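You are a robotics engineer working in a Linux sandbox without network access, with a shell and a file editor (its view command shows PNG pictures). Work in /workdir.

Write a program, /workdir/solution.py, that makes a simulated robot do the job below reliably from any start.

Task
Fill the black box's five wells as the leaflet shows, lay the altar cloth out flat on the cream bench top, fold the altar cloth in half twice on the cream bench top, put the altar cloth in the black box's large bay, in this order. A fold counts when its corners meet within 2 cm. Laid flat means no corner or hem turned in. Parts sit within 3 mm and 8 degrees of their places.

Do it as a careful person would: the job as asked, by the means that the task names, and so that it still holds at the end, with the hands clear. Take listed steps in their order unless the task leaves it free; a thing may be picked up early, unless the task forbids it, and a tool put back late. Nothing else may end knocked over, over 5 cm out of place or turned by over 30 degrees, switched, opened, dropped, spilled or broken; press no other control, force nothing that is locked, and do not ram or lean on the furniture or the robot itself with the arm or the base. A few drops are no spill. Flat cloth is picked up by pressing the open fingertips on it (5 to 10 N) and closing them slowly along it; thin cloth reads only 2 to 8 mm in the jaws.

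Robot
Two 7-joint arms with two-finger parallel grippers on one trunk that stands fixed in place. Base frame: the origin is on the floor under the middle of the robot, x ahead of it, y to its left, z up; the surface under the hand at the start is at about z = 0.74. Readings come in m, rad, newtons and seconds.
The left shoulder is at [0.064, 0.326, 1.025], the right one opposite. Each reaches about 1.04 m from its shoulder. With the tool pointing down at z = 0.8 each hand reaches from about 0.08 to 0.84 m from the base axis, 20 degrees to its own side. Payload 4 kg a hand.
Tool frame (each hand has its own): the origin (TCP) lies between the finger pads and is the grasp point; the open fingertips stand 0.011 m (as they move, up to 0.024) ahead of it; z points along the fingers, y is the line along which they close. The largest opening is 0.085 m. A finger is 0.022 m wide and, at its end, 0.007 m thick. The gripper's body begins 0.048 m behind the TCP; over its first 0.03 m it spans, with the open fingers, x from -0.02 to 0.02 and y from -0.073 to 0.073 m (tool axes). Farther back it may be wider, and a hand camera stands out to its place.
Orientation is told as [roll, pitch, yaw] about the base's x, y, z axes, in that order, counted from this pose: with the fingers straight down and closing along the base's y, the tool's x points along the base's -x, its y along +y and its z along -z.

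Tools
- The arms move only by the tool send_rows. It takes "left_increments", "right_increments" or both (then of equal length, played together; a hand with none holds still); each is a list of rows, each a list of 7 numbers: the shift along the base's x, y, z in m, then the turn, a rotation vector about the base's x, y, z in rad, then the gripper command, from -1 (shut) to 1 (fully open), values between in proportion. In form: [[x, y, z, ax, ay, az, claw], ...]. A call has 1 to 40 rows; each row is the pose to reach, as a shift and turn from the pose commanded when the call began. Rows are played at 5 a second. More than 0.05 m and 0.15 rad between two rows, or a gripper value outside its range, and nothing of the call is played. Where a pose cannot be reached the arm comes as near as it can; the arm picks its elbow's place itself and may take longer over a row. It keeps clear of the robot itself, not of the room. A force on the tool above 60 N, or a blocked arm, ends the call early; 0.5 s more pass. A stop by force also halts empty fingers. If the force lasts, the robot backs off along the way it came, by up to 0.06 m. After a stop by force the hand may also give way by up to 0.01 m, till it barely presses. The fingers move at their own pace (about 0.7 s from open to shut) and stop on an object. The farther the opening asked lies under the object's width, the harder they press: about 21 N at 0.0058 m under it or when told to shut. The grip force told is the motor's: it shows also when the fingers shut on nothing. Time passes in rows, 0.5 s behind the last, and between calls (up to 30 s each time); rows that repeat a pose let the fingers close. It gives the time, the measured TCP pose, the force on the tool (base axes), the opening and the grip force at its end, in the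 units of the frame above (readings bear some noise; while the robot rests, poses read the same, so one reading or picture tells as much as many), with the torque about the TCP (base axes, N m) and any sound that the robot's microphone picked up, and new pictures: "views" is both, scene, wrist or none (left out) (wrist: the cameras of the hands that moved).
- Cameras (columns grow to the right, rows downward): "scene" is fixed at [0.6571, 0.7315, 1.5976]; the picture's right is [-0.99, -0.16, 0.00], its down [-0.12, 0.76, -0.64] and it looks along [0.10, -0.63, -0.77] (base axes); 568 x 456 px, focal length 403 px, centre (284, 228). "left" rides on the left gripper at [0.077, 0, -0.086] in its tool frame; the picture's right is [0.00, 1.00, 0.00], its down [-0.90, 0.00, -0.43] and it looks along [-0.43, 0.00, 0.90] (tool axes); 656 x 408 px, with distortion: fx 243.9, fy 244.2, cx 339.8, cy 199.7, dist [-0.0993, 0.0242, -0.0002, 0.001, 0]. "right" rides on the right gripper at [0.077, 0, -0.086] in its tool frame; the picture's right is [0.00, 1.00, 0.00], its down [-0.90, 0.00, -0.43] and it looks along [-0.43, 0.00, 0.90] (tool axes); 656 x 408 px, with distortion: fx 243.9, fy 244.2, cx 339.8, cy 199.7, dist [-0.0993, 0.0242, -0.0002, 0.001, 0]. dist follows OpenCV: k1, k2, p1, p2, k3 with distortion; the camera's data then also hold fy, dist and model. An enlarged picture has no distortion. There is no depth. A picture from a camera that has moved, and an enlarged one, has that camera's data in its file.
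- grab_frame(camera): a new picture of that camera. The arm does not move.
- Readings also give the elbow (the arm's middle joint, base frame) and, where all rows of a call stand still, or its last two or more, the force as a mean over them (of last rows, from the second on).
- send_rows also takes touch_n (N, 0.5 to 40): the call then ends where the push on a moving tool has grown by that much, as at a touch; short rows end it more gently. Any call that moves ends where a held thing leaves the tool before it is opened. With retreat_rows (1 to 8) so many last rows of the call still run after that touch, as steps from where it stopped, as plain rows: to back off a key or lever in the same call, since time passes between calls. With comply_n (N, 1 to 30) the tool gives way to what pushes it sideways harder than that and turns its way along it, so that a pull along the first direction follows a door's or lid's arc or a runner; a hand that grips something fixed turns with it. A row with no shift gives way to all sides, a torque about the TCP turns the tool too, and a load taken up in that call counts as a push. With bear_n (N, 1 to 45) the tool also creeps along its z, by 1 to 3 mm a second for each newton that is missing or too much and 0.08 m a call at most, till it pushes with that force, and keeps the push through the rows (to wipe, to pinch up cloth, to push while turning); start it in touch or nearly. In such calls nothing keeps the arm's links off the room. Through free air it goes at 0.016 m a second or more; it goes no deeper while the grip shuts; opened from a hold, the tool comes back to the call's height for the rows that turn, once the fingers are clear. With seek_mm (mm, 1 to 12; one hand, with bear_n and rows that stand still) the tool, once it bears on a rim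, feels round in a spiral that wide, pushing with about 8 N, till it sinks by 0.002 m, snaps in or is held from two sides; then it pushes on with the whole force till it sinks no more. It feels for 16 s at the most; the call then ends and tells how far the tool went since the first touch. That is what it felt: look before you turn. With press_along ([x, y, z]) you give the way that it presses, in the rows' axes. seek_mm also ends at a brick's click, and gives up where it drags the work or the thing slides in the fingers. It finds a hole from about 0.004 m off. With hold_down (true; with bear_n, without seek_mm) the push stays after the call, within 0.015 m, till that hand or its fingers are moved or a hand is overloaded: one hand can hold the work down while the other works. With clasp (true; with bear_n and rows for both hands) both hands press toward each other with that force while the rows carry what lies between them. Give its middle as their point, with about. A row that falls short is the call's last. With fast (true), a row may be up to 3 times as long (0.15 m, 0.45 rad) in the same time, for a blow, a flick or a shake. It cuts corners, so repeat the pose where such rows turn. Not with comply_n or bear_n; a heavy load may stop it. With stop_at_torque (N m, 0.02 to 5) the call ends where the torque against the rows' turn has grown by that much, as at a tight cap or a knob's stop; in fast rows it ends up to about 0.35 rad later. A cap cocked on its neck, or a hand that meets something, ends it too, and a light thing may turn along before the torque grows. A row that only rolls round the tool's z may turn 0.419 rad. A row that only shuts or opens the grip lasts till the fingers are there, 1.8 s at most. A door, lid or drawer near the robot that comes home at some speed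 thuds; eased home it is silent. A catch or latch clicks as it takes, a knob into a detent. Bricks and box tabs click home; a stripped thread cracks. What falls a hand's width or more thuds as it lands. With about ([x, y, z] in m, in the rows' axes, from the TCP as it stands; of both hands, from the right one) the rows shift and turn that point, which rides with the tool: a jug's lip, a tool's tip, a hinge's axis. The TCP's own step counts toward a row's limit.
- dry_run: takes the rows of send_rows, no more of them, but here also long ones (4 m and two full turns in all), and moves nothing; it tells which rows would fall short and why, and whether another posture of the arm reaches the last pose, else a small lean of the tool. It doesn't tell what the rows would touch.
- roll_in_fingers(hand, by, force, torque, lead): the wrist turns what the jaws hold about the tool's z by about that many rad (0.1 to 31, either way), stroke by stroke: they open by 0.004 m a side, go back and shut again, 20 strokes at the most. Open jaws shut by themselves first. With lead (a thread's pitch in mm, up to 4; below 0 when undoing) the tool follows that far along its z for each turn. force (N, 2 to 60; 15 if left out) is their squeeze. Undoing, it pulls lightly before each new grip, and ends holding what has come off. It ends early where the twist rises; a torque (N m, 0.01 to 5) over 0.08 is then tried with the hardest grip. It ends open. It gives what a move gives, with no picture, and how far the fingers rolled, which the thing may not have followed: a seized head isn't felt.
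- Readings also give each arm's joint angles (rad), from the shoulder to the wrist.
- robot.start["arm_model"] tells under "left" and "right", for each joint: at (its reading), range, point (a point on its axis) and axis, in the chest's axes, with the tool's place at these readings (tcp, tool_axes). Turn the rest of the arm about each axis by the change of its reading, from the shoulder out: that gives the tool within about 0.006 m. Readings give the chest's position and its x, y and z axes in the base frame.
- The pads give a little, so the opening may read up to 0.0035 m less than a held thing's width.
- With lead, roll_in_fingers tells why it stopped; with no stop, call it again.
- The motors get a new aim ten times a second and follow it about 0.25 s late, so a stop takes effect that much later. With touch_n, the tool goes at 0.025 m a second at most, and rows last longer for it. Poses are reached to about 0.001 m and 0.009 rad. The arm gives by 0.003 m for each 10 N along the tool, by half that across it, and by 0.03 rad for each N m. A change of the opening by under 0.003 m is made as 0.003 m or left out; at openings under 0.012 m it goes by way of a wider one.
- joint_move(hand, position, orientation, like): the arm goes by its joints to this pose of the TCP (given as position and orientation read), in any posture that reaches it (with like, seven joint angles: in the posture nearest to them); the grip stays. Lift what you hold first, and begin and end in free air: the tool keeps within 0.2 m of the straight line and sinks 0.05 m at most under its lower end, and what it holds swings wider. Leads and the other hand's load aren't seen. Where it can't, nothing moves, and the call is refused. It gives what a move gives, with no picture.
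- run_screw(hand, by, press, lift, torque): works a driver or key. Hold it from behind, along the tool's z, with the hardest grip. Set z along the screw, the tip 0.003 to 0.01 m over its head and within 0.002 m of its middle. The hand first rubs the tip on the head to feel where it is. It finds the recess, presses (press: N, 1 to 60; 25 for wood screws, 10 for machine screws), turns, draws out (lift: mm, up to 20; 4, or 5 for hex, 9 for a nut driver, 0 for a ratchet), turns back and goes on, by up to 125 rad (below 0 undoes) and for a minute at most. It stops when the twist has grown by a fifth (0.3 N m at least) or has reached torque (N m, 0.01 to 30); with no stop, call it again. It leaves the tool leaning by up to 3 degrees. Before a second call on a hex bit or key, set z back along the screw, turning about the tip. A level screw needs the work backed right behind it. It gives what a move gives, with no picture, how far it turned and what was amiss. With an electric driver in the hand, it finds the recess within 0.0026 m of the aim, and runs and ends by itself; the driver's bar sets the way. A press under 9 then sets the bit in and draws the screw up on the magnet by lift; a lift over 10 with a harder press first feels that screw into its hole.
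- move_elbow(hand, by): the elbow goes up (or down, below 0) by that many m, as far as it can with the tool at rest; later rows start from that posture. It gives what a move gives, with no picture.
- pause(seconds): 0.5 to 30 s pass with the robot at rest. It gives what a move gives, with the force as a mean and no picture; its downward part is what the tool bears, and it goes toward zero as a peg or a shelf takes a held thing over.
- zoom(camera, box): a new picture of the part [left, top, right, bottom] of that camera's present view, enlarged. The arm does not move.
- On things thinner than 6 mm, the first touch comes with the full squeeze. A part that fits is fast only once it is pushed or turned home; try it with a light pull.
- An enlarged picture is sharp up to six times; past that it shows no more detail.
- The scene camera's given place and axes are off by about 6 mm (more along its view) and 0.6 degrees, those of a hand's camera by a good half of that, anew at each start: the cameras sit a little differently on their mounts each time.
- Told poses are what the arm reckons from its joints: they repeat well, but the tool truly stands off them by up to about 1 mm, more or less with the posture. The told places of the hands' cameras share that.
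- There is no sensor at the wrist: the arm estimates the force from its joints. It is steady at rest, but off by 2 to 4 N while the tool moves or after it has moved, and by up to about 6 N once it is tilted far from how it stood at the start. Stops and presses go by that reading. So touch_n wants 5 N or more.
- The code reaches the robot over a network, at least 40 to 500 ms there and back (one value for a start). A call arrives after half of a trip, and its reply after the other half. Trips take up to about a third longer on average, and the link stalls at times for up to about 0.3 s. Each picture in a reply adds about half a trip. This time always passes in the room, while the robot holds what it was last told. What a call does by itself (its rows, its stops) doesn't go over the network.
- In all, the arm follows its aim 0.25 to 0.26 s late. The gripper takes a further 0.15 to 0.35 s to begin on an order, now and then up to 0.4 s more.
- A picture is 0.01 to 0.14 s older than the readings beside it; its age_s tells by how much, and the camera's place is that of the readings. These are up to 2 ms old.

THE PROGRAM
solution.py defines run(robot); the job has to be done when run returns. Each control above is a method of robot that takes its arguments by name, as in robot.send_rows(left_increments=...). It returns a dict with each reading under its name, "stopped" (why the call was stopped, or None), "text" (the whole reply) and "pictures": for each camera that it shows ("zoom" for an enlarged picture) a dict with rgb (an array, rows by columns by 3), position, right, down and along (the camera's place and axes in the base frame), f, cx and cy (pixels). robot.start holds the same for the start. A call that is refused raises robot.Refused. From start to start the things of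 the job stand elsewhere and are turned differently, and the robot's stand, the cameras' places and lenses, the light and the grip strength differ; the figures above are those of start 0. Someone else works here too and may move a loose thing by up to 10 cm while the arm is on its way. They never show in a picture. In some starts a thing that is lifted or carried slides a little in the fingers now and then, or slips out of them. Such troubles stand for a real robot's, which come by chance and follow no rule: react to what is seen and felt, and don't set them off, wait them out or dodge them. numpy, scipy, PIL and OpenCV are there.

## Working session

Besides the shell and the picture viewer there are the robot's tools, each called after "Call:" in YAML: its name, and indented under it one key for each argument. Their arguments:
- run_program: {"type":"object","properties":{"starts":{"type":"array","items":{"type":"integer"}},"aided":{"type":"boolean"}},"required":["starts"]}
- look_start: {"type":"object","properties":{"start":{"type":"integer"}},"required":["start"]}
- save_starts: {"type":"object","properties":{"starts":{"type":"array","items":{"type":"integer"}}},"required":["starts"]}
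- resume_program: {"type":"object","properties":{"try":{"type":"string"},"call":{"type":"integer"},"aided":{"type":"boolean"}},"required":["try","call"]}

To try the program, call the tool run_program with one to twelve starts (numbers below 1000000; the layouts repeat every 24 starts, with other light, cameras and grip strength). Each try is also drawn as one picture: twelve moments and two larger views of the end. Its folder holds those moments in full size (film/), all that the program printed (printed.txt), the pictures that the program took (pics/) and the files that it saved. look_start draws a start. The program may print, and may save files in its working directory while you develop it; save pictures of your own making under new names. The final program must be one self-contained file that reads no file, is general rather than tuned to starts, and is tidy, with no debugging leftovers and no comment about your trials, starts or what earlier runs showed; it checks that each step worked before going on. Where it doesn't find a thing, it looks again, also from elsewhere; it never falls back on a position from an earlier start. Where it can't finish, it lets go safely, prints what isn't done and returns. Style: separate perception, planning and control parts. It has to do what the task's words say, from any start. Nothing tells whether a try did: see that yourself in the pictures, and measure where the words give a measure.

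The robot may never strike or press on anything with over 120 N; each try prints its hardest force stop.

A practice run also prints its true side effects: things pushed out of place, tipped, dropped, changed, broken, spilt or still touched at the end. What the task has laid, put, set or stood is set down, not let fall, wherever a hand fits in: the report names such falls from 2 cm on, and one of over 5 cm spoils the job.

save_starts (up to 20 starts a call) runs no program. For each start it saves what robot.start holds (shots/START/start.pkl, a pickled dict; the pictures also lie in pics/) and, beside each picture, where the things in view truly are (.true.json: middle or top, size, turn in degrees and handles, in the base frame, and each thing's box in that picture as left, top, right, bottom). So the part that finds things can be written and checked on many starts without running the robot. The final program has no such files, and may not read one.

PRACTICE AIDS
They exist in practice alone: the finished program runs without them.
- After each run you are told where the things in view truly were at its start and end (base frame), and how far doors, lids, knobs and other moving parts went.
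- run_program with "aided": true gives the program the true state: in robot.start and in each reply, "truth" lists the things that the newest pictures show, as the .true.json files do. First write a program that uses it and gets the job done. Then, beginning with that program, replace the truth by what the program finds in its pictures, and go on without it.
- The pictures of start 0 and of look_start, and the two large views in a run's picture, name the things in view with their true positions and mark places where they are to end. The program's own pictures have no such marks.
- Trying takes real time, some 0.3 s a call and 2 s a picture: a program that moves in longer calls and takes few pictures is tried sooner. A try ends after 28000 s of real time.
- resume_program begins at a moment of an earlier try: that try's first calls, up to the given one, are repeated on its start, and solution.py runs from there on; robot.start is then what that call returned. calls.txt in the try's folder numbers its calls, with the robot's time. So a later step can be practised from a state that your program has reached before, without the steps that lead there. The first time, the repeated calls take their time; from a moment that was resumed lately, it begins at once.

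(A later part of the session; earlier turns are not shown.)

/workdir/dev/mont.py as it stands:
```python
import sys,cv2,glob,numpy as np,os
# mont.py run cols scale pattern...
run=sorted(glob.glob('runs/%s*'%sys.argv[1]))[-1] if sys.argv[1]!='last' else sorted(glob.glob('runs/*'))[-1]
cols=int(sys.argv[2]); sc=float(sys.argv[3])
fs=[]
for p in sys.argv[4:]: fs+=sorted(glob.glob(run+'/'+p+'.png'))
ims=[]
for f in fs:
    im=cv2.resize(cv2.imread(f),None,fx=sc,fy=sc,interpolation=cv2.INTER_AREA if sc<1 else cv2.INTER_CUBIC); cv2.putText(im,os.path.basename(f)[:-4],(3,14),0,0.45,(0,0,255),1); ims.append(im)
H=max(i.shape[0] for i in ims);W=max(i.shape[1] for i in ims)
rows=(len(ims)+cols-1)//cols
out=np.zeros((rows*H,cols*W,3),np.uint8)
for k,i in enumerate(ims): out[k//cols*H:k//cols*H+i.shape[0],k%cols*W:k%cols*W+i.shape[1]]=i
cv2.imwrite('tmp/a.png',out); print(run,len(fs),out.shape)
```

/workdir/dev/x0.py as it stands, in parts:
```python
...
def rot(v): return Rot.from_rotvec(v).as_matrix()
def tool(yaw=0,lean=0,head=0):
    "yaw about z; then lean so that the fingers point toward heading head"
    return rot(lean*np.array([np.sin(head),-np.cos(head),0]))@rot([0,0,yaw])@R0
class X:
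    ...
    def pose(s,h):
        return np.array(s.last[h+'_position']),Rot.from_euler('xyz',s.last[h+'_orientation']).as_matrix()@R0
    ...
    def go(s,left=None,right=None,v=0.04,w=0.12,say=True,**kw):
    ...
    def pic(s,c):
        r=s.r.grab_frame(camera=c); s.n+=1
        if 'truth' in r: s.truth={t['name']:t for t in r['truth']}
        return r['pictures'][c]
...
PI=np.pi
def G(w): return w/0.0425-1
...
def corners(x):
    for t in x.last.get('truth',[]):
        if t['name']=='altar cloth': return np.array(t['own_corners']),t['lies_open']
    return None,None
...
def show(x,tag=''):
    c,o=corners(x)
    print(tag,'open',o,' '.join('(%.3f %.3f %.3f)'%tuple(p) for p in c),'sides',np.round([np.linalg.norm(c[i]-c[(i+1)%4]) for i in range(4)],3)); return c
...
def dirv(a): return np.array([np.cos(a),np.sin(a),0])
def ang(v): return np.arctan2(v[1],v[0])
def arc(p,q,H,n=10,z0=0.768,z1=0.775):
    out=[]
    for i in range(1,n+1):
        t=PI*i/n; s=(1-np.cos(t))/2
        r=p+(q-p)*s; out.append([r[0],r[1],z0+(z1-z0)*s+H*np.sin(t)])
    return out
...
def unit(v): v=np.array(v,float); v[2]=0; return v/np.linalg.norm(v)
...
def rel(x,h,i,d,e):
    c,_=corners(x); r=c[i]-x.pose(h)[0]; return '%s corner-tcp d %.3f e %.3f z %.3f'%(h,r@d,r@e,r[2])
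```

```bash
cd /workdir; cat > dev/an.py <<'E'
import json,glob,numpy as np,sys
R=[json.loads(l) for f in glob.glob('runs/%s*/log.jsonl'%sys.argv[1]) for l in open(f)]
R=[r for r in R if r['open']>=0.85 and r['miss']<0.01]
print(len(R))
for r in R: r['ok']=r['op']>0.001
for k in('w','o','side','f','n','lean','out'):
    print(k,{v:'%d/%d'%(sum(r['ok'] for r in R if r[k]==v),sum(r[k]==v for r in R)) for v in sorted({r[k] for r in R})})
for r in sorted(R,key=lambda r:(r['o'],r['w'])):
    print('%s o%3d w%d s%d f%2d n%d l%.1f%s F%4.1f op%.1f ff%2.0f dt%4.1f c(%3d %3d %3d) mv%d'%('+' if r['ok'] else '-',r['o']*1e3,r['w']*1e3,r['side']*1e3,r['f'],r['n'],r['lean'],'o' if r['out'] else 'i',r['F'],r['op']*1e3,r['ff'],r['dt'],r['cd']*1e3,r['ce']*1e3,r['cz1']*1e3,r['moved']*1e3))
E
python3 dev/an.py 014
```

```text
59
w {0.035: '19/23', 0.045: '18/22', 0.055: '12/14'}
o {-0.01: '11/14', -0.004: '15/16', 0.002: '12/15', 0.008: '11/14'}
side {0.012: '20/26', 0.02: '13/16', 0.028: '16/17'}
f {6.0: '21/27', 9.0: '15/16', 13.0: '13/16'}
n {1: '15/19', 3: '15/19', 6: '19/21'}
lean {0.0: '7/12', 0.3: '9/10', 0.35: '7/7', 0.6: '26/30'}
out {False: '26/33', True: '23/26'}
- o-10 w35 s20 f13 n3 l0.0i F 9.1 op0.0 ff23 dt 3.7 c( -9 -19 -34) mv2
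+ o-10 w35 s12 f 6 n1 l0.6o F 0.3 op2.0 ff28 dt 2.6 c(  0  -3 -25) mv25
+ o-10 w35 s20 f 9 n1 l0.3i F 2.5 op2.4 ff28 dt 1.9 c(  1 -15 -25) mv1
+ o-10 w35 s20 f 6 n3 l0.3i F 0.2 op2.4 ff26 dt 3.0 c(  0 -14 -25) mv19
+ o-10 w35 s28 f13 n3 l0.6o F 6.8 op2.1 ff21 dt 3.5 c( -4 -28 -34) mv26
- o-10 w35 s20 f 9 n3 l0.0i F 1.7 op0.3 ff 0 dt 7.1 c(-15 -20 -40) mv1
+ o-10 w45 s20 f 6 n3 l0.6o F-0.1 op2.4 ff 4 dt 7.6 c(  0  -9 -27) mv16
+ o-10 w45 s12 f 6 n6 l0.6o F 0.1 op2.4 ff25 dt 2.9 c(  2  -7 -40) mv18
+ o-10 w45 s28 f13 n6 l0.3o F 7.0 op2.4 ff15 dt 6.0 c( -3 -25 -27) mv13
- o-10 w45 s12 f13 n3 l0.0i F 1.9 op0.0 ff10 dt 7.1 c(-17 -14 -35) mv10
+ o-10 w45 s12 f 9 n1 l0.6o F 2.0 op2.1 ff21 dt 2.0 c(  0  -4 -27) mv14
+ o-10 w55 s28 f13 n1 l0.0i F 0.3 op3.2 ff 3 dt 6.1 c(  0 -17  -7) mv16
+ o-10 w55 s12 f 6 n6 l0.6o F 0.3 op1.9 ff18 dt 3.6 c(  0  -5 -29) mv38
+ o-10 w55 s12 f13 n6 l0.3i F 2.7 op3.2 ff21 dt 4.7 c(  0 -11 -19) mv29
+ o -4 w35 s12 f13 n6 l0.0i F 7.8 op2.0 ff28 dt 8.3 c(  0  -3 -21) mv15
+ o -4 w35 s12 f 6 n1 l0.6o F 0.5 op2.0 ff28 dt 2.7 c(  0  -4 -26) mv16
+ o -4 w35 s20 f 9 n3 l0.6i F 2.1 op2.8 ff 4 dt 7.5 c(  0 -20 -15) mv0
+ o -4 w35 s12 f13 n6 l0.3o F 5.4 op1.7 ff25 dt12.4 c(  0 -14 -29) mv11
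+ o -4 w35 s12 f 9 n6 l0.3i F 3.9 op1.9 ff26 dt 2.6 c( -1 -13 -16) mv16
+ o -4 w35 s28 f 9 n3 l0.6o F 2.3 op1.9 ff26 dt 3.4 c(-16 -13 -30) mv25
+ o -4 w35 s12 f13 n1 l0.3o F 4.8 op2.1 ff20 dt 2.2 c(  0 -15 -28) mv15
+ o -4 w35 s20 f 6 n6 l0.6o F 0.6 op1.8 ff21 dt 8.2 c( -5  -1 -33) mv30
+ o -4 w45 s20 f 6 n6 l0.3o F 0.9 op2.4 ff28 dt 8.7 c(  0 -16 -23) mv0
+ o -4 w45 s12 f 6 n3 l0.6o F 1.0 op2.0 ff36 dt 7.8 c( -2 -15 -42) mv18
+ o -4 w45 s28 f13 n3 l0.6i F 1.6 op2.4 ff26 dt11.7 c(  1 -29 -21) mv1
+ o -4 w45 s20 f 9 n1 l0.3o F 0.0 op2.4 ff26 dt 2.0 c( -1 -17 -26) mv11
+ o -4 w45 s12 f 6 n1 l0.0i F 2.4 op2.4 ff21 dt 2.4 c(  0 -14 -24) mv14
- o -4 w55 s12 f 6 n1 l0.6i F 0.2 op0.0 ff23 dt 2.6 c(-26 -17 -34) mv2
+ o -4 w55 s28 f 9 n3 l0.6i F-0.9 op2.9 ff 3 dt 8.0 c(-23 -23 -34) mv9
+ o -4 w55 s28 f 6 n6 l0.0i F 2.0 op2.1 ff21 dt 3.6 c(  0 -23 -24) mv8
+ o  2 w35 s28 f 9 n6 l0.6i F 2.8 op2.4 ff26 dt 3.8 c( -8 -21 -37) mv7
+ o  2 w35 s28 f 9 n3 l0.6i F 2.2 op2.4 ff26 dt 8.2 c(-18 -15 -21) mv1
+ o  2 w35 s12 f 6 n6 l0.3o F 1.4 op2.4 ff26 dt 5.2 c( -1 -10 -25) mv7
+ o  2 w35 s28 f13 n6 l0.6i F 2.2 op2.4 ff26 dt 8.1 c(  0  -8  -1) mv10
- o  2 w35 s20 f13 n1 l0.0i F 3.2 op0.0 ff18 dt 1.8 c(-28 -24 -36) mv16
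- o  2 w35 s12 f 6 n6 l0.6o F 2.6 op0.7 ff21 dt 4.1 c( -1 -11 -22) mv12
+ o  2 w45 s20 f 6 n6 l0.6i F 0.2 op2.4 ff24 dt 4.2 c( -1 -23 -25) mv9
+ o  2 w45 s20 f 6 n3 l0.3o F-1.1 op2.4 ff26 dt 3.2 c(  0 -16 -21) mv7
+ o  2 w45 s20 f13 n1 l0.0i F 2.4 op2.4 ff11 dt 6.0 c(-12  -9 -18) mv10
+ o  2 w45 s28 f 6 n3 l0.6o F 1.1 op2.4 ff21 dt 3.5 c(  0 -22 -19) mv21
+ o  2 w45 s12 f 9 n6 l0.6o F 0.8 op2.1 ff21 dt 8.6 c( -1 -11 -37) mv12
- o  2 w45 s12 f 6 n6 l0.3i F 1.3 op1.0 ff15 dt 3.4 c(  0 -11 -26) mv12
+ o  2 w55 s12 f13 n1 l0.3i F 7.4 op2.7 ff 6 dt 6.1 c(-13 -11 -37) mv7
+ o  2 w55 s20 f 9 n1 l0.3o F 1.0 op2.9 ff 5 dt 3.0 c(  0 -12 -13) mv14
+ o  2 w55 s28 f13 n3 l0.6i F 2.6 op2.8 ff 6 dt 7.7 c(-17 -18 -13) mv11
+ o  8 w35 s12 f 9 n1 l0.6o F 2.0 op2.7 ff 7 dt 6.2 c(-11  -2 -36) mv20
+ o  8 w35 s28 f 6 n1 l0.3i F 2.7 op1.9 ff26 dt 1.8 c(-16 -28 -22) mv6
+ o  8 w35 s28 f13 n1 l0.3o F 8.9 op2.4 ff21 dt 3.8 c( -1 -24 -15) mv15
+ o  8 w45 s12 f 9 n6 l0.3i F-0.4 op2.4 ff23 dt 7.5 c(-12 -16 -37) mv12
+ o  8 w45 s20 f 6 n1 l0.6i F-1.5 op2.4 ff26 dt 2.2 c(  0 -21  -8) mv9
- o  8 w45 s12 f 6 n1 l0.0i F 1.8 op0.0 ff16 dt 1.8 c(-31 -12 -45) mv0
+ o  8 w45 s12 f 6 n6 l0.6o F 0.8 op1.8 ff16 dt 5.3 c(-21 -13 -38) mv8
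+ o  8 w45 s28 f 6 n3 l0.6i F 2.2 op2.4 ff20 dt 4.0 c( -3 -30  -9) mv13
- o  8 w45 s12 f 6 n1 l0.6o F 1.8 op0.0 ff13 dt 1.8 c(-30  -9 -45) mv0
- o  8 w55 s28 f 6 n3 l0.6o F 2.4 op0.0 ff 0 dt 7.6 c(-37 -27 -42) mv2
+ o  8 w55 s12 f 9 n3 l0.0i F 2.5 op2.8 ff 7 dt 8.2 c(-12 -16 -40) mv0
+ o  8 w55 s20 f 6 n6 l0.6i F 2.4 op2.4 ff15 dt 4.3 c(-17 -14 -27) mv17
+ o  8 w55 s12 f 6 n6 l0.0i F 2.2 op2.4 ff20 dt 3.9 c(-11 -12 -40) mv10
+ o  8 w55 s28 f 9 n3 l0.6i F 2.4 op2.8 ff 5 dt 8.6 c(-19 -22 -39) mv8
```

```bash
cd /workdir; cat >> dev/x0.py <<'E'
def pin(x,h,p,R,w=0.04,f=9,n=4,up=0.008):
    x.go(**{h:[([p[0],p[1],0.79],R,G(w)),([p[0],p[1],0.773],)]},say=False)
    x.go(**{h:[([p[0],p[1],0.755],None,None,3)]},touch_n=6,say=False)
    x.go(**{h:[(None,None,None,4),(None,None,-1,n),(None,None,None,1)]},bear_n=f,say=False)
    x.go(**{h:[(x.pose(h)[0]+[0,0,up],None,None,2),(None,None,None,2)]},say=False)
    print('pin',h,x.last[h+'_opening'],x.last[h+'_finger_force'])
    return x.last[h+'_opening']>0.0006
def pinc(x,h,idx,d,e,R,w=0.04,o=-0.004,side=0.02,**k):
    for _ in range(3):
        c,_o=corners(x); q=idx(c) if callable(idx) else c[idx]
        if pin(x,h,q+d*(o+w/2)+e*side,R,w,**k): return True
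        x.go(**{h:[(x.pose(h)[0]+[0,0,0.015],None,G(w))]},say=False)
E
cat > dev/e8.py <<'E'
def run(robot):
    x=X(robot); x.pic('left'); c=show(x,'start')
    e=unit(c[3]-c[2]); d=np.array([-e[1],e[0],0]); a=ang(e)
    RL=tool(PI+a,0.45,a); RR=tool(PI+a,0.6,a)
    x.go(left=[([0.75,0.3,0.88],RL)],right=[([0.55,0.1,0.88],RR)],say=False)
    pinc(x,'left',3,d,-e,RL); c=show(x)
    pinc(x,'right',2,d,e,RR); c=show(x)
    print(rel(x,'left',3,d,e),rel(x,'right',2,d,e))
    pl,pr=x.pose('left')[0],x.pose('right')[0]; span=np.linalg.norm((pl-pr)[:2]); print('span',span)
    e2=unit(c[0]-c[1]); m=(c[0]+c[1])/2-d*0.02
    A=arc(pr,m-e2*span/2,0.10,12,0.772,0.78); B=arc(pl,m+e2*span/2,0.10,12,0.772,0.78)
    RR2=rot(0.25*e)@RR
    x.go(right=[(p,None,None,1) for p in A[:5]]+[(A[5],RR2,None,2)],left=[(p,None,None,1) for p in B[:5]]+[(B[5],None,None,2)]); c=show(x,'top')
    x.go(right=[(p,None,None,1) for p in A[6:]],left=[(p,None,None,1) for p in B[6:]],views='wrist'); show(x,'down')
    print(rel(x,'left',3,d,e),rel(x,'right',2,d,e))
    x.go(**{h:[(None,None,G(0.06),1),(None,None,None,2)] for h in('left','right')},say=False,views='wrist'); show(x,'opened')
    x.go(**{h:[(x.pose(h)[0]+[0,0,0.06],)] for h in('left','right')},say=False,views='wrist'); c=show(x,'released')
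    print('miss',[np.round([(c[i]-c[j])@d,(c[i]-c[j])@e],3) for i,j in((3,0),(2,1))])
    x.go(right=[([0.45,-0.1,0.95],tool(PI+0.9,0.6,0.9),1)],left=[([0.62,0.35,0.90],tool(PI,0.3,0),1)],say=False); x.pic('left')
E
cat dev/x0.py dev/e8.py > solution.py
```

```text
(no output)
```

Call:
resume_program:
  try: "007_start9"
  call: 33
  aided: true

```text
start 9: the program ran to its end; ended at 115 s after 16 calls; force stops 0; side effects: none; picture: runs/015_start9/film.png
truly, at the start (base frame, m): altar kit box middle [0.701, -0.363, 0.757], turned -89.0 degrees; votive candle middle [0.539, -0.362, 0.769], turned -97.0 degrees; moon oil bottle middle [0.569, -0.167, 0.779], turned -83.0 degrees; rose salt jar middle [0.67, -0.577, 0.771], turned -113.0 degrees; jade point middle [0.536, -0.31, 0.776], turned -61.0 degrees; incense tube middle [0.542, -0.476, 0.772], turned -73.0 degrees; altar cloth middle [0.677, 0.299, 0.761], its own corners [[0.578, 0.373, 0.742], [0.596, 0.225, 0.741], [0.648, 0.178, 0.741], [0.799, 0.33, 0.741]], 33% lying open; cream bench top top [0.85, 0.0, 0.74], turned 180.0 degrees; black box's large bay top [0.701, -0.337, 0.744], turned -179.0 degrees
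truly, at the end (base frame, m): altar kit box middle [0.701, -0.363, 0.757], turned -89.0 degrees; moon oil bottle middle [0.569, -0.167, 0.779], turned -83.0 degrees; rose salt jar middle [0.67, -0.577, 0.771], turned -113.0 degrees; altar cloth middle [0.659, 0.391, 0.744], its own corners [[0.796, 0.49, 0.744], [0.496, 0.415, 0.741], [0.521, 0.359, 0.747], [0.796, 0.448, 0.744]], 44% lying open; cream bench top top [0.85, 0.0, 0.74], turned 180.0 degrees; black box's large bay top [0.701, -0.337, 0.744], turned -179.0 degrees
start open 0.98 (0.772 0.518 0.744) (0.485 0.418 0.738) (0.560 0.125 0.746) (0.863 0.214 0.741) sides [0.304 0.303 0.316 0.317]
pin left 0.002 7.3
 open 0.97 (0.801 0.501 0.743) (0.502 0.418 0.741) (0.579 0.115 0.745) (0.862 0.227 0.741) sides [0.31  0.313 0.304 0.281]
pin right 0.0024 26.1
 open 0.91 (0.793 0.497 0.743) (0.499 0.397 0.741) (0.582 0.133 0.747) (0.861 0.226 0.741) sides [0.311 0.277 0.294 0.279]
left corner-tcp d -0.004 e 0.019 z -0.028 right corner-tcp d 0.000 e -0.017 z -0.021
span 0.25907344518495135
#11 t=105.6 stop: None | l p[0.8083, 0.3462, 0.875] o[0.002, 0.452, -2.859] F[0.2, -1.4, 1.8] op0.0020 ff7 | r p[0.5632, 0.262, 0.8752] o[-0.295, 0.578, -3.016] F[-2.8, -0.8, -1.1] op0.0024 ff27
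top open 0.55 (0.794 0.493 0.742) (0.499 0.397 0.741) (0.545 0.262 0.854) (0.812 0.326 0.838) sides [0.31  0.182 0.275 0.193]
#12 t=107.7 stop: None | l p[0.7741, 0.4707, 0.7806] o[0.0, 0.452, -2.859] F[0.3, 0.7, 0.3] op0.0020 ff8 | r p[0.5289, 0.3864, 0.781] o[-0.298, 0.578, -3.016] F[-1.5, -1.3, 0.5] op0.0024 ff26
down open 0.44 (0.796 0.490 0.744) (0.495 0.405 0.741) (0.511 0.386 0.760) (0.785 0.452 0.748) sides [0.313 0.031 0.282 0.04 ]
left corner-tcp d -0.021 e 0.005 z -0.033 right corner-tcp d 0.005 e -0.017 z -0.021
opened open 0.44 (0.796 0.490 0.744) (0.496 0.415 0.741) (0.521 0.359 0.747) (0.796 0.448 0.744) sides [0.309 0.062 0.289 0.042]
released open 0.44 (0.796 0.490 0.744) (0.496 0.415 0.741) (0.521 0.359 0.747) (0.796 0.448 0.744) sides [0.309 0.062 0.289 0.042]
miss [array([-0.04 , -0.012]), array([-0.061,  0.008])]
```

```bash
cd /workdir; python3 dev/mont.py last 4 0.6 'pics/0[5-9]*'; cat runs/015*/calls.txt | tail -12
```

```text
runs/015_start9 7 (490, 1576, 3)
38 93.1 s send_rows
39 94.6 s send_rows
40 96.1 s send_rows
41 97.6 s send_rows
42 101.3 s send_rows
43 103.5 s send_rows
44 105.6 s send_rows
45 107.7 s send_rows
46 110.0 s send_rows
47 111.3 s send_rows
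48 115.0 s send_rows
49 115.2 s grab_frame
```

View /workdir/tmp/a.png

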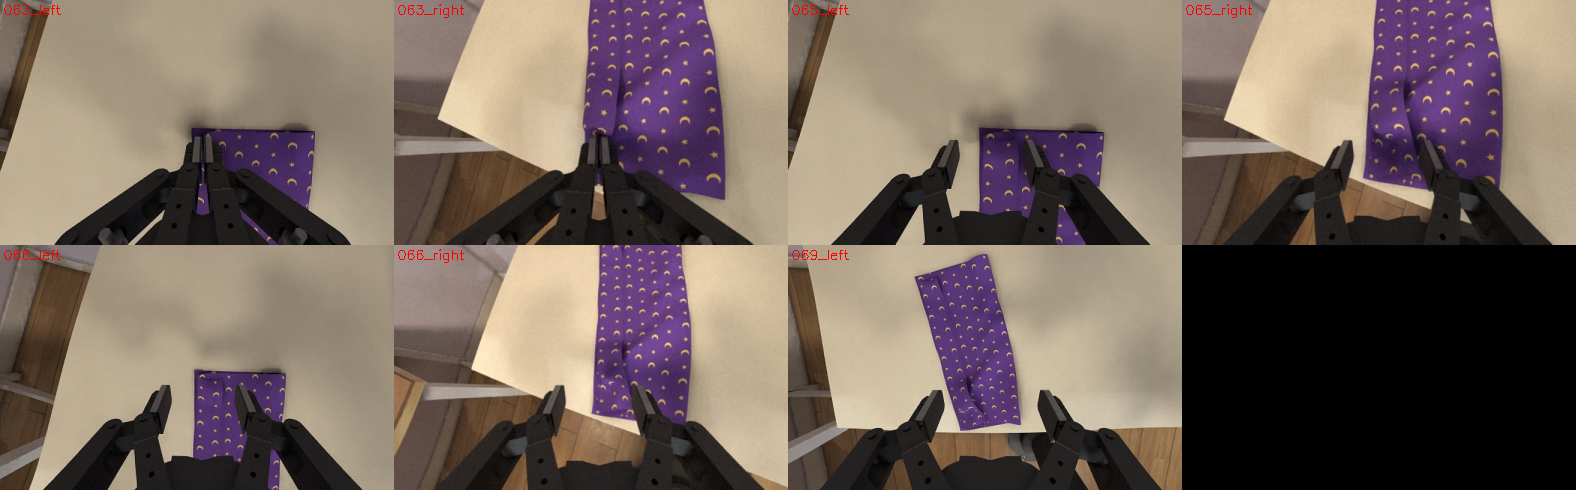

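```bash
cd /workdir; cat >> dev/x0.py <<'E'
def pull(x,h,i,t,k=0.03,hi=0.80):
    for _ in range(3):
        c,_o=corners(x); ctr=c.mean(0); b=unit(ctr-c[i]); a=ang(b); p=c[i]+b*k
        head=a if np.cos(a)>0 else a+PI
        head=(head+PI)%(2*PI)-PI
        if p[0]>0.76: head=np.clip(head,-0.6,0.6)
        R=tool(PI+head,0.5 if p[0]>0.76 or t[0]>0.76 else 0.25,head)
        if pin(x,h,p,R,0.045): break
        x.go(**{h:[(x.pose(h)[0]+[0,0,0.015],None,G(0.045))]},say=False)
    c,_o=corners(x); q=x.pose(h)[0]; t=q+(np.array(t)-c[i])*[1,1,0]
    x.go(**{h:[([(t[0]+q[0])/2,(t[1]+q[1])/2,hi],),([t[0],t[1],0.78],),([t[0],t[1],0.770],),(None,None,G(0.045),1),([t[0],t[1],0.81],)]},v=0.025,say=False)
    show(x,'pull%d'%i)
E
cat > dev/e11.py <<'E'
def run(robot):
    x=X(robot); x.pic('left'); c=show(x,'start')
    T={2:[0.52,0.0,0],3:[0.83,0.0,0],0:[0.83,0.31,0],1:[0.52,0.31,0]}
    x.go(left=[([0.65,0.25,0.85],tool(PI,0.3,0))],say=False)
    for i in (2,3,0,1,2): pull(x,'left',i,T[i])
    x.go(left=[([0.72,0.28,0.88],tool(PI,0.5,0))],right=[([0.70,-0.05,0.88],tool(PI,0.6,0))],views='wrist')
E
cat dev/x0.py dev/e11.py > solution.py
```

```text
(no output)
```

Call:
resume_program:
  try: "007_start9"
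  call: 33
  aided: true

```text
start 9: the program ran to its end; ended at 172 s after 39 calls; force stops 0; side effects: none; picture: runs/016_start9/film.png
truly, at the start (base frame, m): altar kit box middle [0.701, -0.363, 0.757], turned -89.0 degrees; votive candle middle [0.539, -0.362, 0.769], turned -97.0 degrees; moon oil bottle middle [0.569, -0.167, 0.779], turned -83.0 degrees; rose salt jar middle [0.67, -0.577, 0.771], turned -113.0 degrees; jade point middle [0.536, -0.31, 0.776], turned -61.0 degrees; incense tube middle [0.542, -0.476, 0.772], turned -73.0 degrees; altar cloth middle [0.677, 0.299, 0.761], its own corners [[0.578, 0.373, 0.742], [0.596, 0.225, 0.741], [0.648, 0.178, 0.741], [0.799, 0.33, 0.741]], 33% lying open; cream bench top top [0.85, 0.0, 0.74], turned 180.0 degrees; black box's large bay top [0.701, -0.337, 0.744], turned -179.0 degrees
truly, at the end (base frame, m): altar kit box middle [0.701, -0.363, 0.757], turned -89.0 degrees; votive candle middle [0.539, -0.362, 0.769], turned -97.0 degrees; moon oil bottle middle [0.569, -0.167, 0.779], turned -83.0 degrees; jade point middle [0.536, -0.31, 0.776], turned -61.0 degrees; incense tube middle [0.542, -0.476, 0.772], turned -73.0 degrees; altar cloth middle [0.663, 0.167, 0.742], its own corners [[0.786, 0.351, 0.743], [0.493, 0.294, 0.741], [0.538, -0.012, 0.746], [0.843, 0.039, 0.741]], 98% lying open; cream bench top top [0.85, 0.0, 0.74], turned 180.0 degrees; black box's large bay top [0.701, -0.337, 0.744], turned -179.0 degrees; leaflet middle [0.984, -0.05, 0.873], turned -98.0 degrees
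start open 0.98 (0.772 0.518 0.744) (0.485 0.418 0.738) (0.560 0.125 0.746) (0.863 0.214 0.741) sides [0.304 0.303 0.316 0.317]
pin left 0.0028 9.0
pull2 open 0.88 (0.706 0.424 0.742) (0.475 0.286 0.684) (0.524 0.013 0.770) (0.806 0.125 0.741) sides [0.275 0.29  0.305 0.315]
pin left 0.002 10.0
pull3 open 0.7 (0.843 0.301 0.743) (0.542 0.225 0.741) (0.740 -0.006 0.776) (0.836 -0.008 0.745) sides [0.31  0.306 0.101 0.309]
pin left 0.0024 24.2
pull0 open 0.63 (0.837 0.312 0.750) (0.556 0.235 0.741) (0.748 0.002 0.775) (0.853 0.023 0.741) sides [0.291 0.304 0.112 0.29 ]
pin left 0.0024 4.8
pull1 open 0.95 (0.786 0.351 0.743) (0.493 0.294 0.741) (0.562 -0.007 0.741) (0.842 0.039 0.741) sides [0.298 0.309 0.284 0.317]
pin left 0.0 27.2
pin left 0.0 30.1
pin left 0.0 28.9
pull2 open 0.98 (0.786 0.351 0.743) (0.493 0.294 0.741) (0.538 -0.012 0.746) (0.843 0.039 0.741) sides [0.298 0.309 0.309 0.317]
#39 t=172.0 stop: None | l p[0.7205, 0.2808, 0.8799] o[-0.003, 0.499, 3.136] F[-0.7, 0.6, 0.9] op0.0452 ff0 | r p[0.7008, -0.05, 0.8796] o[0.002, 0.599, -3.138] F[-1.6, 0.4, -0.2] op0.0405 ff0
```

```bash
cd /workdir; tail -1 runs/016*/calls.txt
```

```text
72 172.0 s send_rows
```

```bash
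cd /workdir; cat > dev/e12.py <<'E'
DIN=0.006; O=-0.002; W=0.04; ENDLEAN=0.9; BACK=0.012
def run(robot):
    x=X(robot); x.pic('left'); c=show(x,'start')
    d=unit(c[1]+c[2]-c[0]-c[3]); e=np.array([d[1],-d[0],0]); a=ang(-d)   # e points left
    RL=tool(PI+a,0.45,a); RR=tool(PI+a,0.65,a)
    pinc(x,'left',0,-e,d,RL,W,O,DIN); c=show(x)
    pinc(x,'right',3,e,d,RR,W,O,DIN); c=show(x)
    print(rel(x,'left',0,d,e),rel(x,'right',3,d,e))
    pl,pr=x.pose('left')[0],x.pose('right')[0]; span=np.linalg.norm((pl-pr)[:2]); print('span',span)
    e2=unit(c[1]-c[2]); m=(c[1]+c[2])/2-d*BACK
    A=arc(pr,m-e2*span/2,0.10,12,0.772,0.775); B=arc(pl,m+e2*span/2,0.10,12,0.772,0.775)
    Rs=lambda l0,i: tool(PI+a,l0+(ENDLEAN-l0)*(i+1)/12,a)
    x.go(right=[(p,Rs(0.65,i),None,1) for i,p in enumerate(A)],left=[(p,Rs(0.45,i),None,1) for i,p in enumerate(B)],views='wrist'); c=show(x,'down')
    print(rel(x,'left',0,d,e),rel(x,'right',3,d,e))
    x.go(**{h:[(None,None,G(0.05),1),(None,None,None,2)] for h in('left','right')},say=False,views='wrist'); show(x,'opened')
    x.go(**{h:[(x.pose(h)[0]+[0,0,0.06]+d*0.03,)] for h in('left','right')},say=False); c=show(x,'released')
    print('miss',[np.round([(c[i]-c[j])@d,(c[i]-c[j])@e],3) for i,j in((0,1),(3,2))])
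    x.go(right=[([0.45,-0.15,0.95],tool(PI+0.9,0.6,0.9),1)],left=[([0.55,0.16,0.87],tool(PI,0.4,0),1)],say=False); x.pic('left')
E
cat dev/x0.py dev/e12.py > solution.py
```

```text
(no output)
```

Call:
resume_program:
  try: "016_start9"
  call: 72
  aided: true

```text
start 9: the program ran to its end; ended at 230 s after 25 calls; force stops 0; side effects: none; picture: runs/017_start9/film.png
truly, at the start (base frame, m): altar kit box middle [0.701, -0.363, 0.757], turned -89.0 degrees; votive candle middle [0.539, -0.362, 0.769], turned -97.0 degrees; moon oil bottle middle [0.569, -0.167, 0.779], turned -83.0 degrees; rose salt jar middle [0.67, -0.577, 0.771], turned -113.0 degrees; jade point middle [0.536, -0.31, 0.776], turned -61.0 degrees; incense tube middle [0.542, -0.476, 0.772], turned -73.0 degrees; altar cloth middle [0.677, 0.299, 0.761], its own corners [[0.578, 0.373, 0.742], [0.596, 0.225, 0.741], [0.648, 0.178, 0.741], [0.799, 0.33, 0.741]], 33% lying open; cream bench top top [0.85, 0.0, 0.74], turned 180.0 degrees; black box's large bay top [0.701, -0.337, 0.744], turned -179.0 degrees
truly, at the end (base frame, m): altar kit box middle [0.701, -0.363, 0.757], turned -89.0 degrees; votive candle middle [0.539, -0.362, 0.769], turned -97.0 degrees; moon oil bottle middle [0.569, -0.167, 0.779], turned -83.0 degrees; rose salt jar middle [0.67, -0.577, 0.771], turned -113.0 degrees; altar cloth middle [0.605, 0.188, 0.746], its own corners [[0.484, 0.291, 0.736], [0.488, 0.3, 0.74], [0.563, -0.006, 0.744], [0.768, 0.212, 0.741]], 57% lying open; cream bench top top [0.85, 0.0, 0.74], turned 180.0 degrees; black box's large bay top [0.701, -0.337, 0.744], turned -179.0 degrees
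start open 0.98 (0.786 0.351 0.743) (0.493 0.294 0.741) (0.538 -0.012 0.746) (0.843 0.039 0.741) sides [0.298 0.309 0.309 0.317]
pin left 0.002 36.3
 open 0.95 (0.794 0.334 0.741) (0.495 0.298 0.741) (0.548 -0.005 0.746) (0.855 0.062 0.741) sides [0.301 0.308 0.314 0.279]
pin right 0.0 29.1
pin right 0.0 19.3
pin right 0.0 29.0
 open 0.95 (0.794 0.334 0.741) (0.495 0.298 0.741) (0.549 -0.005 0.746) (0.855 0.062 0.741) sides [0.301 0.308 0.313 0.279]
left corner-tcp d -0.008 e 0.000 z -0.026 right corner-tcp d -0.001 e -0.018 z -0.041
span 0.26043557744670753
#21 t=222.5 stop: None | l p[0.5107, 0.2771, 0.7752] o[0.002, 0.9, -2.958] F[-0.6, 0.9, 0.8] op0.0020 ff37 | r p[0.5568, 0.0195, 0.775] o[0.007, 0.899, -2.956] F[-3.5, -0.8, 0.6] op0.0400 ff0
down open 0.56 (0.528 0.281 0.755) (0.488 0.300 0.740) (0.563 -0.006 0.744) (0.768 0.212 0.741) sides [0.047 0.315 0.299 0.25 ]
left corner-tcp d -0.018 e 0.001 z -0.020 right corner-tcp d -0.242 e 0.152 z -0.034
opened open 0.57 (0.484 0.291 0.736) (0.488 0.300 0.740) (0.563 -0.006 0.744) (0.768 0.212 0.741) sides [0.011 0.315 0.299 0.295]
released open 0.57 (0.484 0.291 0.735) (0.488 0.300 0.740) (0.563 -0.006 0.744) (0.768 0.212 0.741) sides [0.011 0.315 0.299 0.295]
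miss [array([ 0.006, -0.008]), array([-0.24 ,  0.178])]
```

```bash
cd /workdir; python3 dev/mont.py last 4 0.6 'pics/*'
```

```text
runs/017_start9 8 (490, 1576, 3)
```

View /workdir/tmp/a.png

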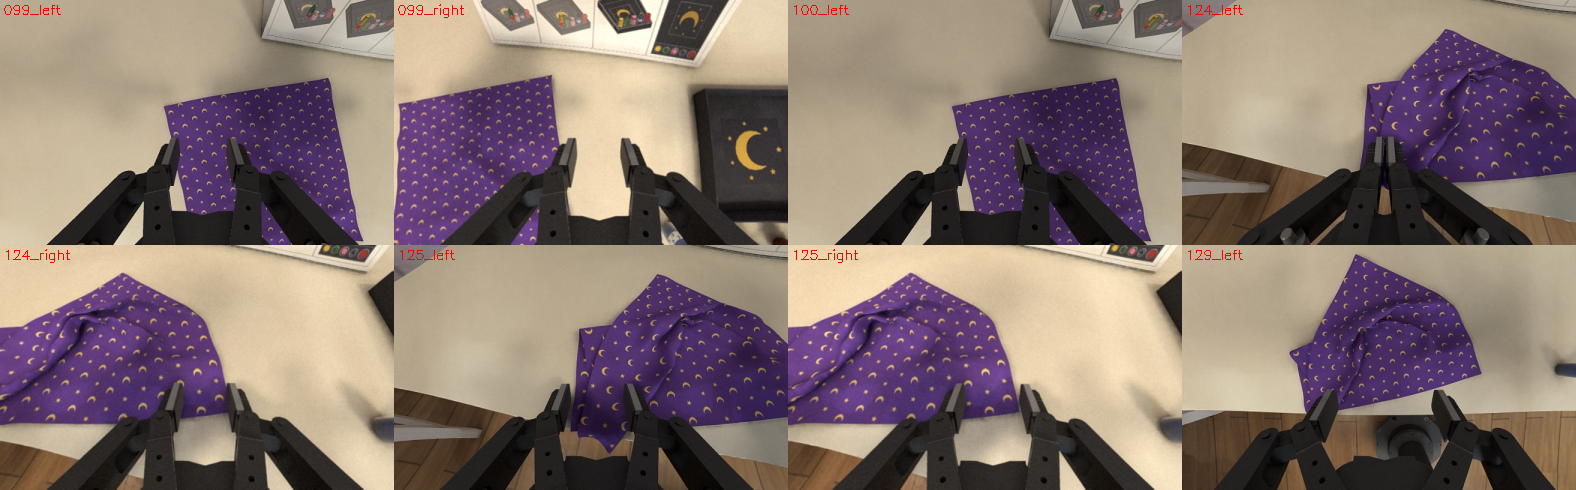

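```bash
cd /workdir; cat > dev/e12.py <<'E'
import os
DIN=0.011; O=-0.002; W=0.04; ENDLEAN=1.35; BACK=0.008; ZE=0.764
def tipoff(l): return 0.022*np.sin(l)-0.011*np.cos(l)
def run(robot):
    print(os.getcwd(), os.path.exists('/workdir/dev'))
    x=X(robot); x.last=robot.pause(seconds=0.5); c=show(x,'start')
    d=unit(c[1]+c[2]-c[0]-c[3]); e=np.array([d[1],-d[0],0]); a=ang(-d)   # e points left
    RL=tool(PI+a,0.45,a); RR=tool(PI+a,0.65,a)
    pinc(x,'left',0,-e,d,RL,W,O,DIN+tipoff(0.45))
    pinc(x,'right',3,e,d,RR,W,O,DIN+tipoff(0.65)); c=show(x)
    print(rel(x,'left',0,d,e),rel(x,'right',3,d,e))
    pl,pr=x.pose('left')[0],x.pose('right')[0]; span=np.linalg.norm((pl-pr)[:2]); print('span',span)
    e2=unit(c[1]-c[2]); m=(c[1]+c[2])/2-d*BACK
    A=arc(pr,m-e2*span/2,0.10,12,0.772,ZE); B=arc(pl,m+e2*span/2,0.10,12,0.772,ZE)
    Rs=lambda l0,i: tool(PI+a,l0+(ENDLEAN-l0)*(i+1)/12,a)
    x.go(right=[(p,Rs(0.65,i),None,1) for i,p in enumerate(A)],left=[(p,Rs(0.45,i),None,1) for i,p in enumerate(B)],views='wrist'); c=show(x,'down')
    print(rel(x,'left',0,d,e),rel(x,'right',3,d,e))
    x.go(**{h:[(None,None,G(0.05),1),(None,None,None,2)] for h in('left','right')},say=False,views='wrist'); show(x,'opened')
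    print(rel(x,'left',0,d,e),rel(x,'right',3,d,e))
    x.go(**{h:[(x.pose(h)[0]+[0,0,0.06]+d*0.03,)] for h in('left','right')},say=False); c=show(x,'released')
    print('miss',[np.round([(c[i]-c[j])@d,(c[i]-c[j])@e],3) for i,j in((0,1),(3,2))])
    x.go(right=[([0.45,-0.15,0.95],tool(PI+0.9,0.6,0.9),1)],left=[([0.55,0.16,0.87],tool(PI,0.4,0),1)],say=False); x.pic('left')
E
cat dev/x0.py dev/e12.py > solution.py
```

```text
(no output)
```

Call:
resume_program:
  try: "016_start9"
  call: 72
  aided: true

```text
start 9: the program ran to its end; ended at 215 s after 14 calls; force stops 0; side effects: none; picture: runs/018_start9/film.png
truly, at the start (base frame, m): altar kit box middle [0.701, -0.363, 0.757], turned -89.0 degrees; votive candle middle [0.539, -0.362, 0.769], turned -97.0 degrees; moon oil bottle middle [0.569, -0.167, 0.779], turned -83.0 degrees; rose salt jar middle [0.67, -0.577, 0.771], turned -113.0 degrees; jade point middle [0.536, -0.31, 0.776], turned -61.0 degrees; incense tube middle [0.542, -0.476, 0.772], turned -73.0 degrees; altar cloth middle [0.677, 0.299, 0.761], its own corners [[0.578, 0.373, 0.742], [0.596, 0.225, 0.741], [0.648, 0.178, 0.741], [0.799, 0.33, 0.741]], 33% lying open; cream bench top top [0.85, 0.0, 0.74], turned 180.0 degrees; black box's large bay top [0.701, -0.337, 0.744], turned -179.0 degrees
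truly, at the end (base frame, m): altar kit box middle [0.701, -0.363, 0.757], turned -89.0 degrees; votive candle middle [0.539, -0.362, 0.769], turned -97.0 degrees; moon oil bottle middle [0.569, -0.167, 0.779], turned -83.0 degrees; rose salt jar middle [0.67, -0.577, 0.771], turned -113.0 degrees; jade point middle [0.536, -0.31, 0.776], turned -61.0 degrees; incense tube middle [0.542, -0.476, 0.772], turned -73.0 degrees; altar cloth middle [0.572, 0.153, 0.744], its own corners [[0.544, 0.29, 0.753], [0.477, 0.286, 0.725], [0.556, -0.011, 0.741], [0.589, 0.002, 0.745]], 44% lying open; cream bench top top [0.85, 0.0, 0.74], turned 180.0 degrees; black box's large bay top [0.701, -0.337, 0.744], turned -179.0 degrees
/workdir/runs/018_start9 True
start open 0.98 (0.786 0.351 0.743) (0.493 0.294 0.741) (0.538 -0.012 0.746) (0.843 0.039 0.741) sides [0.298 0.309 0.309 0.317]
pin left 0.0028 9.3
pin right 0.0024 13.0
 open 0.95 (0.795 0.328 0.742) (0.495 0.296 0.741) (0.557 -0.011 0.746) (0.845 0.086 0.741) sides [0.302 0.313 0.304 0.247]
left corner-tcp d -0.013 e -0.001 z -0.026 right corner-tcp d -0.004 e 0.001 z -0.025
span 0.24858159626167017
#9 t=208.6 stop: None | l p[0.509, 0.2689, 0.7641] o[0.038, 1.348, -2.93] F[2.6, -4.5, -0.1] op0.0032 ff11 | r p[0.5598, 0.0224, 0.767] o[-0.018, 1.358, -2.973] F[-4.5, 6.0, 9.9] op0.0024 ff12
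down open 0.43 (0.537 0.274 0.758) (0.473 0.286 0.729) (0.555 -0.012 0.741) (0.580 0.026 0.751) sides [0.071 0.309 0.047 0.252]
left corner-tcp d -0.028 e 0.000 z -0.006 right corner-tcp d -0.021 e -0.000 z -0.016
opened open 0.44 (0.544 0.290 0.754) (0.477 0.286 0.725) (0.557 -0.011 0.741) (0.589 0.002 0.746) sides [0.073 0.308 0.035 0.292]
left corner-tcp d -0.038 e 0.017 z -0.010 right corner-tcp d -0.025 e -0.028 z -0.023
released open 0.44 (0.544 0.290 0.753) (0.477 0.286 0.725) (0.556 -0.011 0.741) (0.589 0.002 0.745) sides [0.073 0.308 0.036 0.292]
miss [array([-0.067, -0.008]), array([-0.035,  0.007])]
```

```bash
cd /workdir; python3 dev/mont.py last 3 0.6 'pics/1*'
```

```text
runs/018_start9 7 (735, 1182, 3)
```

View /workdir/tmp/a.png

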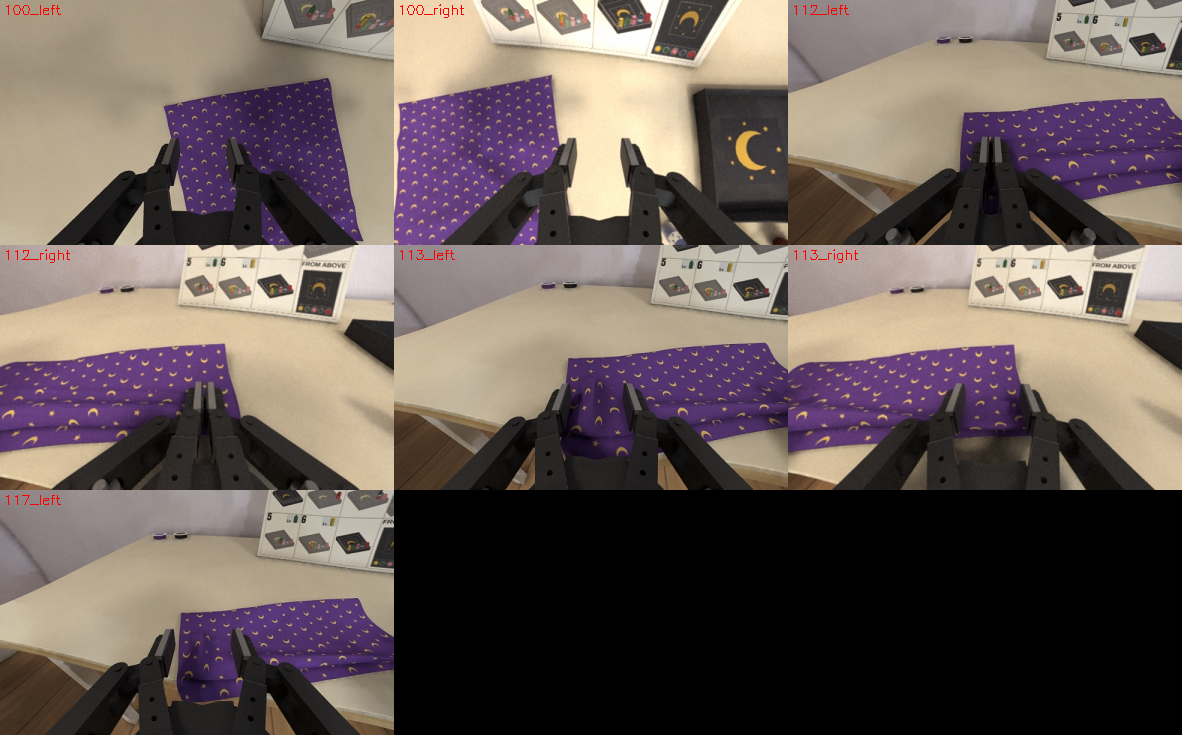

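```bash
cd /workdir; cat > dev/e13.py <<'E'
def tipoff(l): return 0.022*np.sin(l)-0.011*np.cos(l)
def run(robot):
    x=X(robot); x.last=robot.pause(seconds=0.5); c=show(x,'start')
    d=unit(c[0]+c[3]-c[1]-c[2]); e=np.array([-d[1],d[0],0]); a=ang(d)   # e points left
    hl,hr=a-PI/4,a+PI/4
    RL=tool(PI+hl,LEAN,hl); RR=tool(PI+hr,LEAN,hr)
    x.go(left=[([0.52,0.3,0.86],RL)],right=[([0.55,0.0,0.86],RR)],say=False)
    pinc(x,'left',1,dirv(hl),0*d,RL,W,K-tipoff(LEAN)-W/2,0)
    pinc(x,'right',2,dirv(hr),0*d,RR,W,K-tipoff(LEAN)-W/2,0); c=show(x)
    print(rel(x,'left',1,d,e),rel(x,'right',2,d,e))
    pl,pr=x.pose('left')[0],x.pose('right')[0]; span=np.linalg.norm((pl-pr)[:2]); print('span',span)
    RL=rot([0,0,-YAW])@RL; RR=rot([0,0,YAW])@RR
    m=(pl+pr)/2+d*0.02; m[2]=0.765+0.16; span=SPAN
    x.go(left=[(m+e*span/2,RL)],right=[(m-e*span/2,RR)],v=0.02,views='wrist'); c=show(x,'up')
    print(rel(x,'left',1,d,e),rel(x,'right',2,d,e))
    e2=unit(c[0]-c[3]); t=(c[0]+c[3])/2-d*BACK; t[2]=ZE
    P=[m+(t-m)*np.array([np.sin(s),np.sin(s),1-np.cos(s)]) for s in np.linspace(0,PI/2,11)[1:]]
    x.go(left=[(p+e2*span/2,None,None,1) for p in P],right=[(p-e2*span/2,None,None,1) for p in P],views='wrist'); c=show(x,'down')
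    print(rel(x,'left',1,d,e),rel(x,'right',2,d,e))
    x.go(**{h:[(None,None,G(0.045),1),(None,None,None,2)] for h in('left','right')},say=False,views='wrist'); show(x,'opened')
    print(rel(x,'left',1,d,e),rel(x,'right',2,d,e))
    x.go(**{h:[(x.pose(h)[0]+[0,0,0.06],)] for h in('left','right')},say=False); c=show(x,'released')
    print('miss',[np.round([(c[i]-c[j])@d,(c[i]-c[j])@e],3) for i,j in((1,0),(2,3))])
    x.go(right=[([0.45,-0.15,0.95],tool(PI+0.9,0.6,0.9),1)],left=[([0.55,0.16,0.87],tool(PI,0.4,0),1)],say=False); x.pic('left')
E
echo "W=0.04;K=0.024;LEAN=0.35;YAW=0.785;SPAN=0.245;BACK=0.01;ZE=0.778" > tmp/p.py; cat dev/x0.py tmp/p.py dev/e13.py > solution.py
```

```text
(no output)
```

Call:
resume_program:
  try: "016_start9"
  call: 72
  aided: true

```text
start 9: the program crashed; ended at 217 s after 17 calls; force stops 0; side effects: ak cloth is still touched; picture: runs/019_start9/film.png
truly, at the start (base frame, m): altar kit box middle [0.701, -0.363, 0.757], turned -89.0 degrees; votive candle middle [0.539, -0.362, 0.769], turned -97.0 degrees; moon oil bottle middle [0.569, -0.167, 0.779], turned -83.0 degrees; rose salt jar middle [0.67, -0.577, 0.771], turned -113.0 degrees; jade point middle [0.536, -0.31, 0.776], turned -61.0 degrees; incense tube middle [0.542, -0.476, 0.772], turned -73.0 degrees; altar cloth middle [0.677, 0.299, 0.761], its own corners [[0.578, 0.373, 0.742], [0.596, 0.225, 0.741], [0.648, 0.178, 0.741], [0.799, 0.33, 0.741]], 33% lying open; cream bench top top [0.85, 0.0, 0.74], turned 180.0 degrees; black box's large bay top [0.701, -0.337, 0.744], turned -179.0 degrees
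truly, at the end (base frame, m): altar kit box middle [0.701, -0.363, 0.757], turned -89.0 degrees; votive candle middle [0.539, -0.362, 0.769], turned -97.0 degrees; moon oil bottle middle [0.569, -0.167, 0.779], turned -83.0 degrees; jade point middle [0.536, -0.31, 0.776], turned -61.0 degrees; incense tube middle [0.542, -0.476, 0.772], turned -73.0 degrees; altar cloth middle [0.639, 0.164, 0.76], its own corners [[0.765, 0.347, 0.741], [0.471, 0.265, 0.722], [0.552, 0.002, 0.855], [0.794, 0.031, 0.741]], 84% lying open; cream bench top top [0.85, 0.0, 0.74], turned 180.0 degrees; leaflet middle [0.984, -0.05, 0.873], turned -98.0 degrees
start open 0.98 (0.786 0.351 0.743) (0.493 0.294 0.741) (0.538 -0.012 0.746) (0.843 0.039 0.741) sides [0.298 0.309 0.309 0.317]
pin left 0.0 0.0
pin left 0.0013 13.1
pin right 0.0024 12.6
 open 0.92 (0.772 0.358 0.742) (0.482 0.293 0.742) (0.525 0.000 0.757) (0.827 0.045 0.741) sides [0.297 0.297 0.306 0.318]
left corner-tcp d -0.021 e 0.020 z -0.029 right corner-tcp d -0.019 e -0.017 z -0.012
span 0.25933200728024297
#15 t=216.6 stop: stopped in row 6 (left hand): the held thing left the tool; the commanded pose is now the measured one | l p[0.5163, 0.2745, 0.8677] o[-0.007, 0.349, 2.04] F[2.1, -1.3, -0.3] op0.0000 ff3 | r p[0.5568, 0.0277, 0.867] o[0.002, 0.351, -1.685] F[-0.2, -0.6, -1.2] op0.0024 ff13
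up open 0.84 (0.765 0.347 0.741) (0.471 0.265 0.722) (0.552 0.002 0.854) (0.794 0.031 0.741) sides [0.306 0.305 0.269 0.317]
left corner-tcp d -0.046 e -0.001 z -0.146 right corner-tcp d -0.009 e -0.024 z -0.013
Traceback (most recent call last):
  File "solution.py", line 158, in run
    x.go(left=[(p+e2*span/2,None,None,1) for p in P],right=[(p-e2*span/2,None,None,1) for p in P],views='wrist'); c=show(x,'down')
    ~~~~^^^^^^^^^^^^^^^^^^^^^^^^^^^^^^^^^^^^^^^^^^^^^^^^^^^^^^^^^^^^^^^^^^^^^^^^^^^^^^^^^^^^^^^^^^^^^^^^^^^^^^^^
  File "solution.py", line 34, in go
    s.last=s.r.send_rows(**{h+'_increments':[[float(x) for x in r] for r in a[h]] for h in a},**kw); s.n+=1
           ~~~~~~~~~~~~~^^^^^^^^^^^^^^^^^^^^^^^^^^^^^^^^^^^^^^^^^^^^^^^^^^^^^^^^^^^^^^^^^^^^^^^^^^^
Refused: row 1 steps farther than a row can; nothing moved
```

```bash
cd /workdir; python3 dev/mont.py last 4 0.6 'pics/1[1-9]*'
```

```text
runs/019_start9 2 (245, 1576, 3)
```

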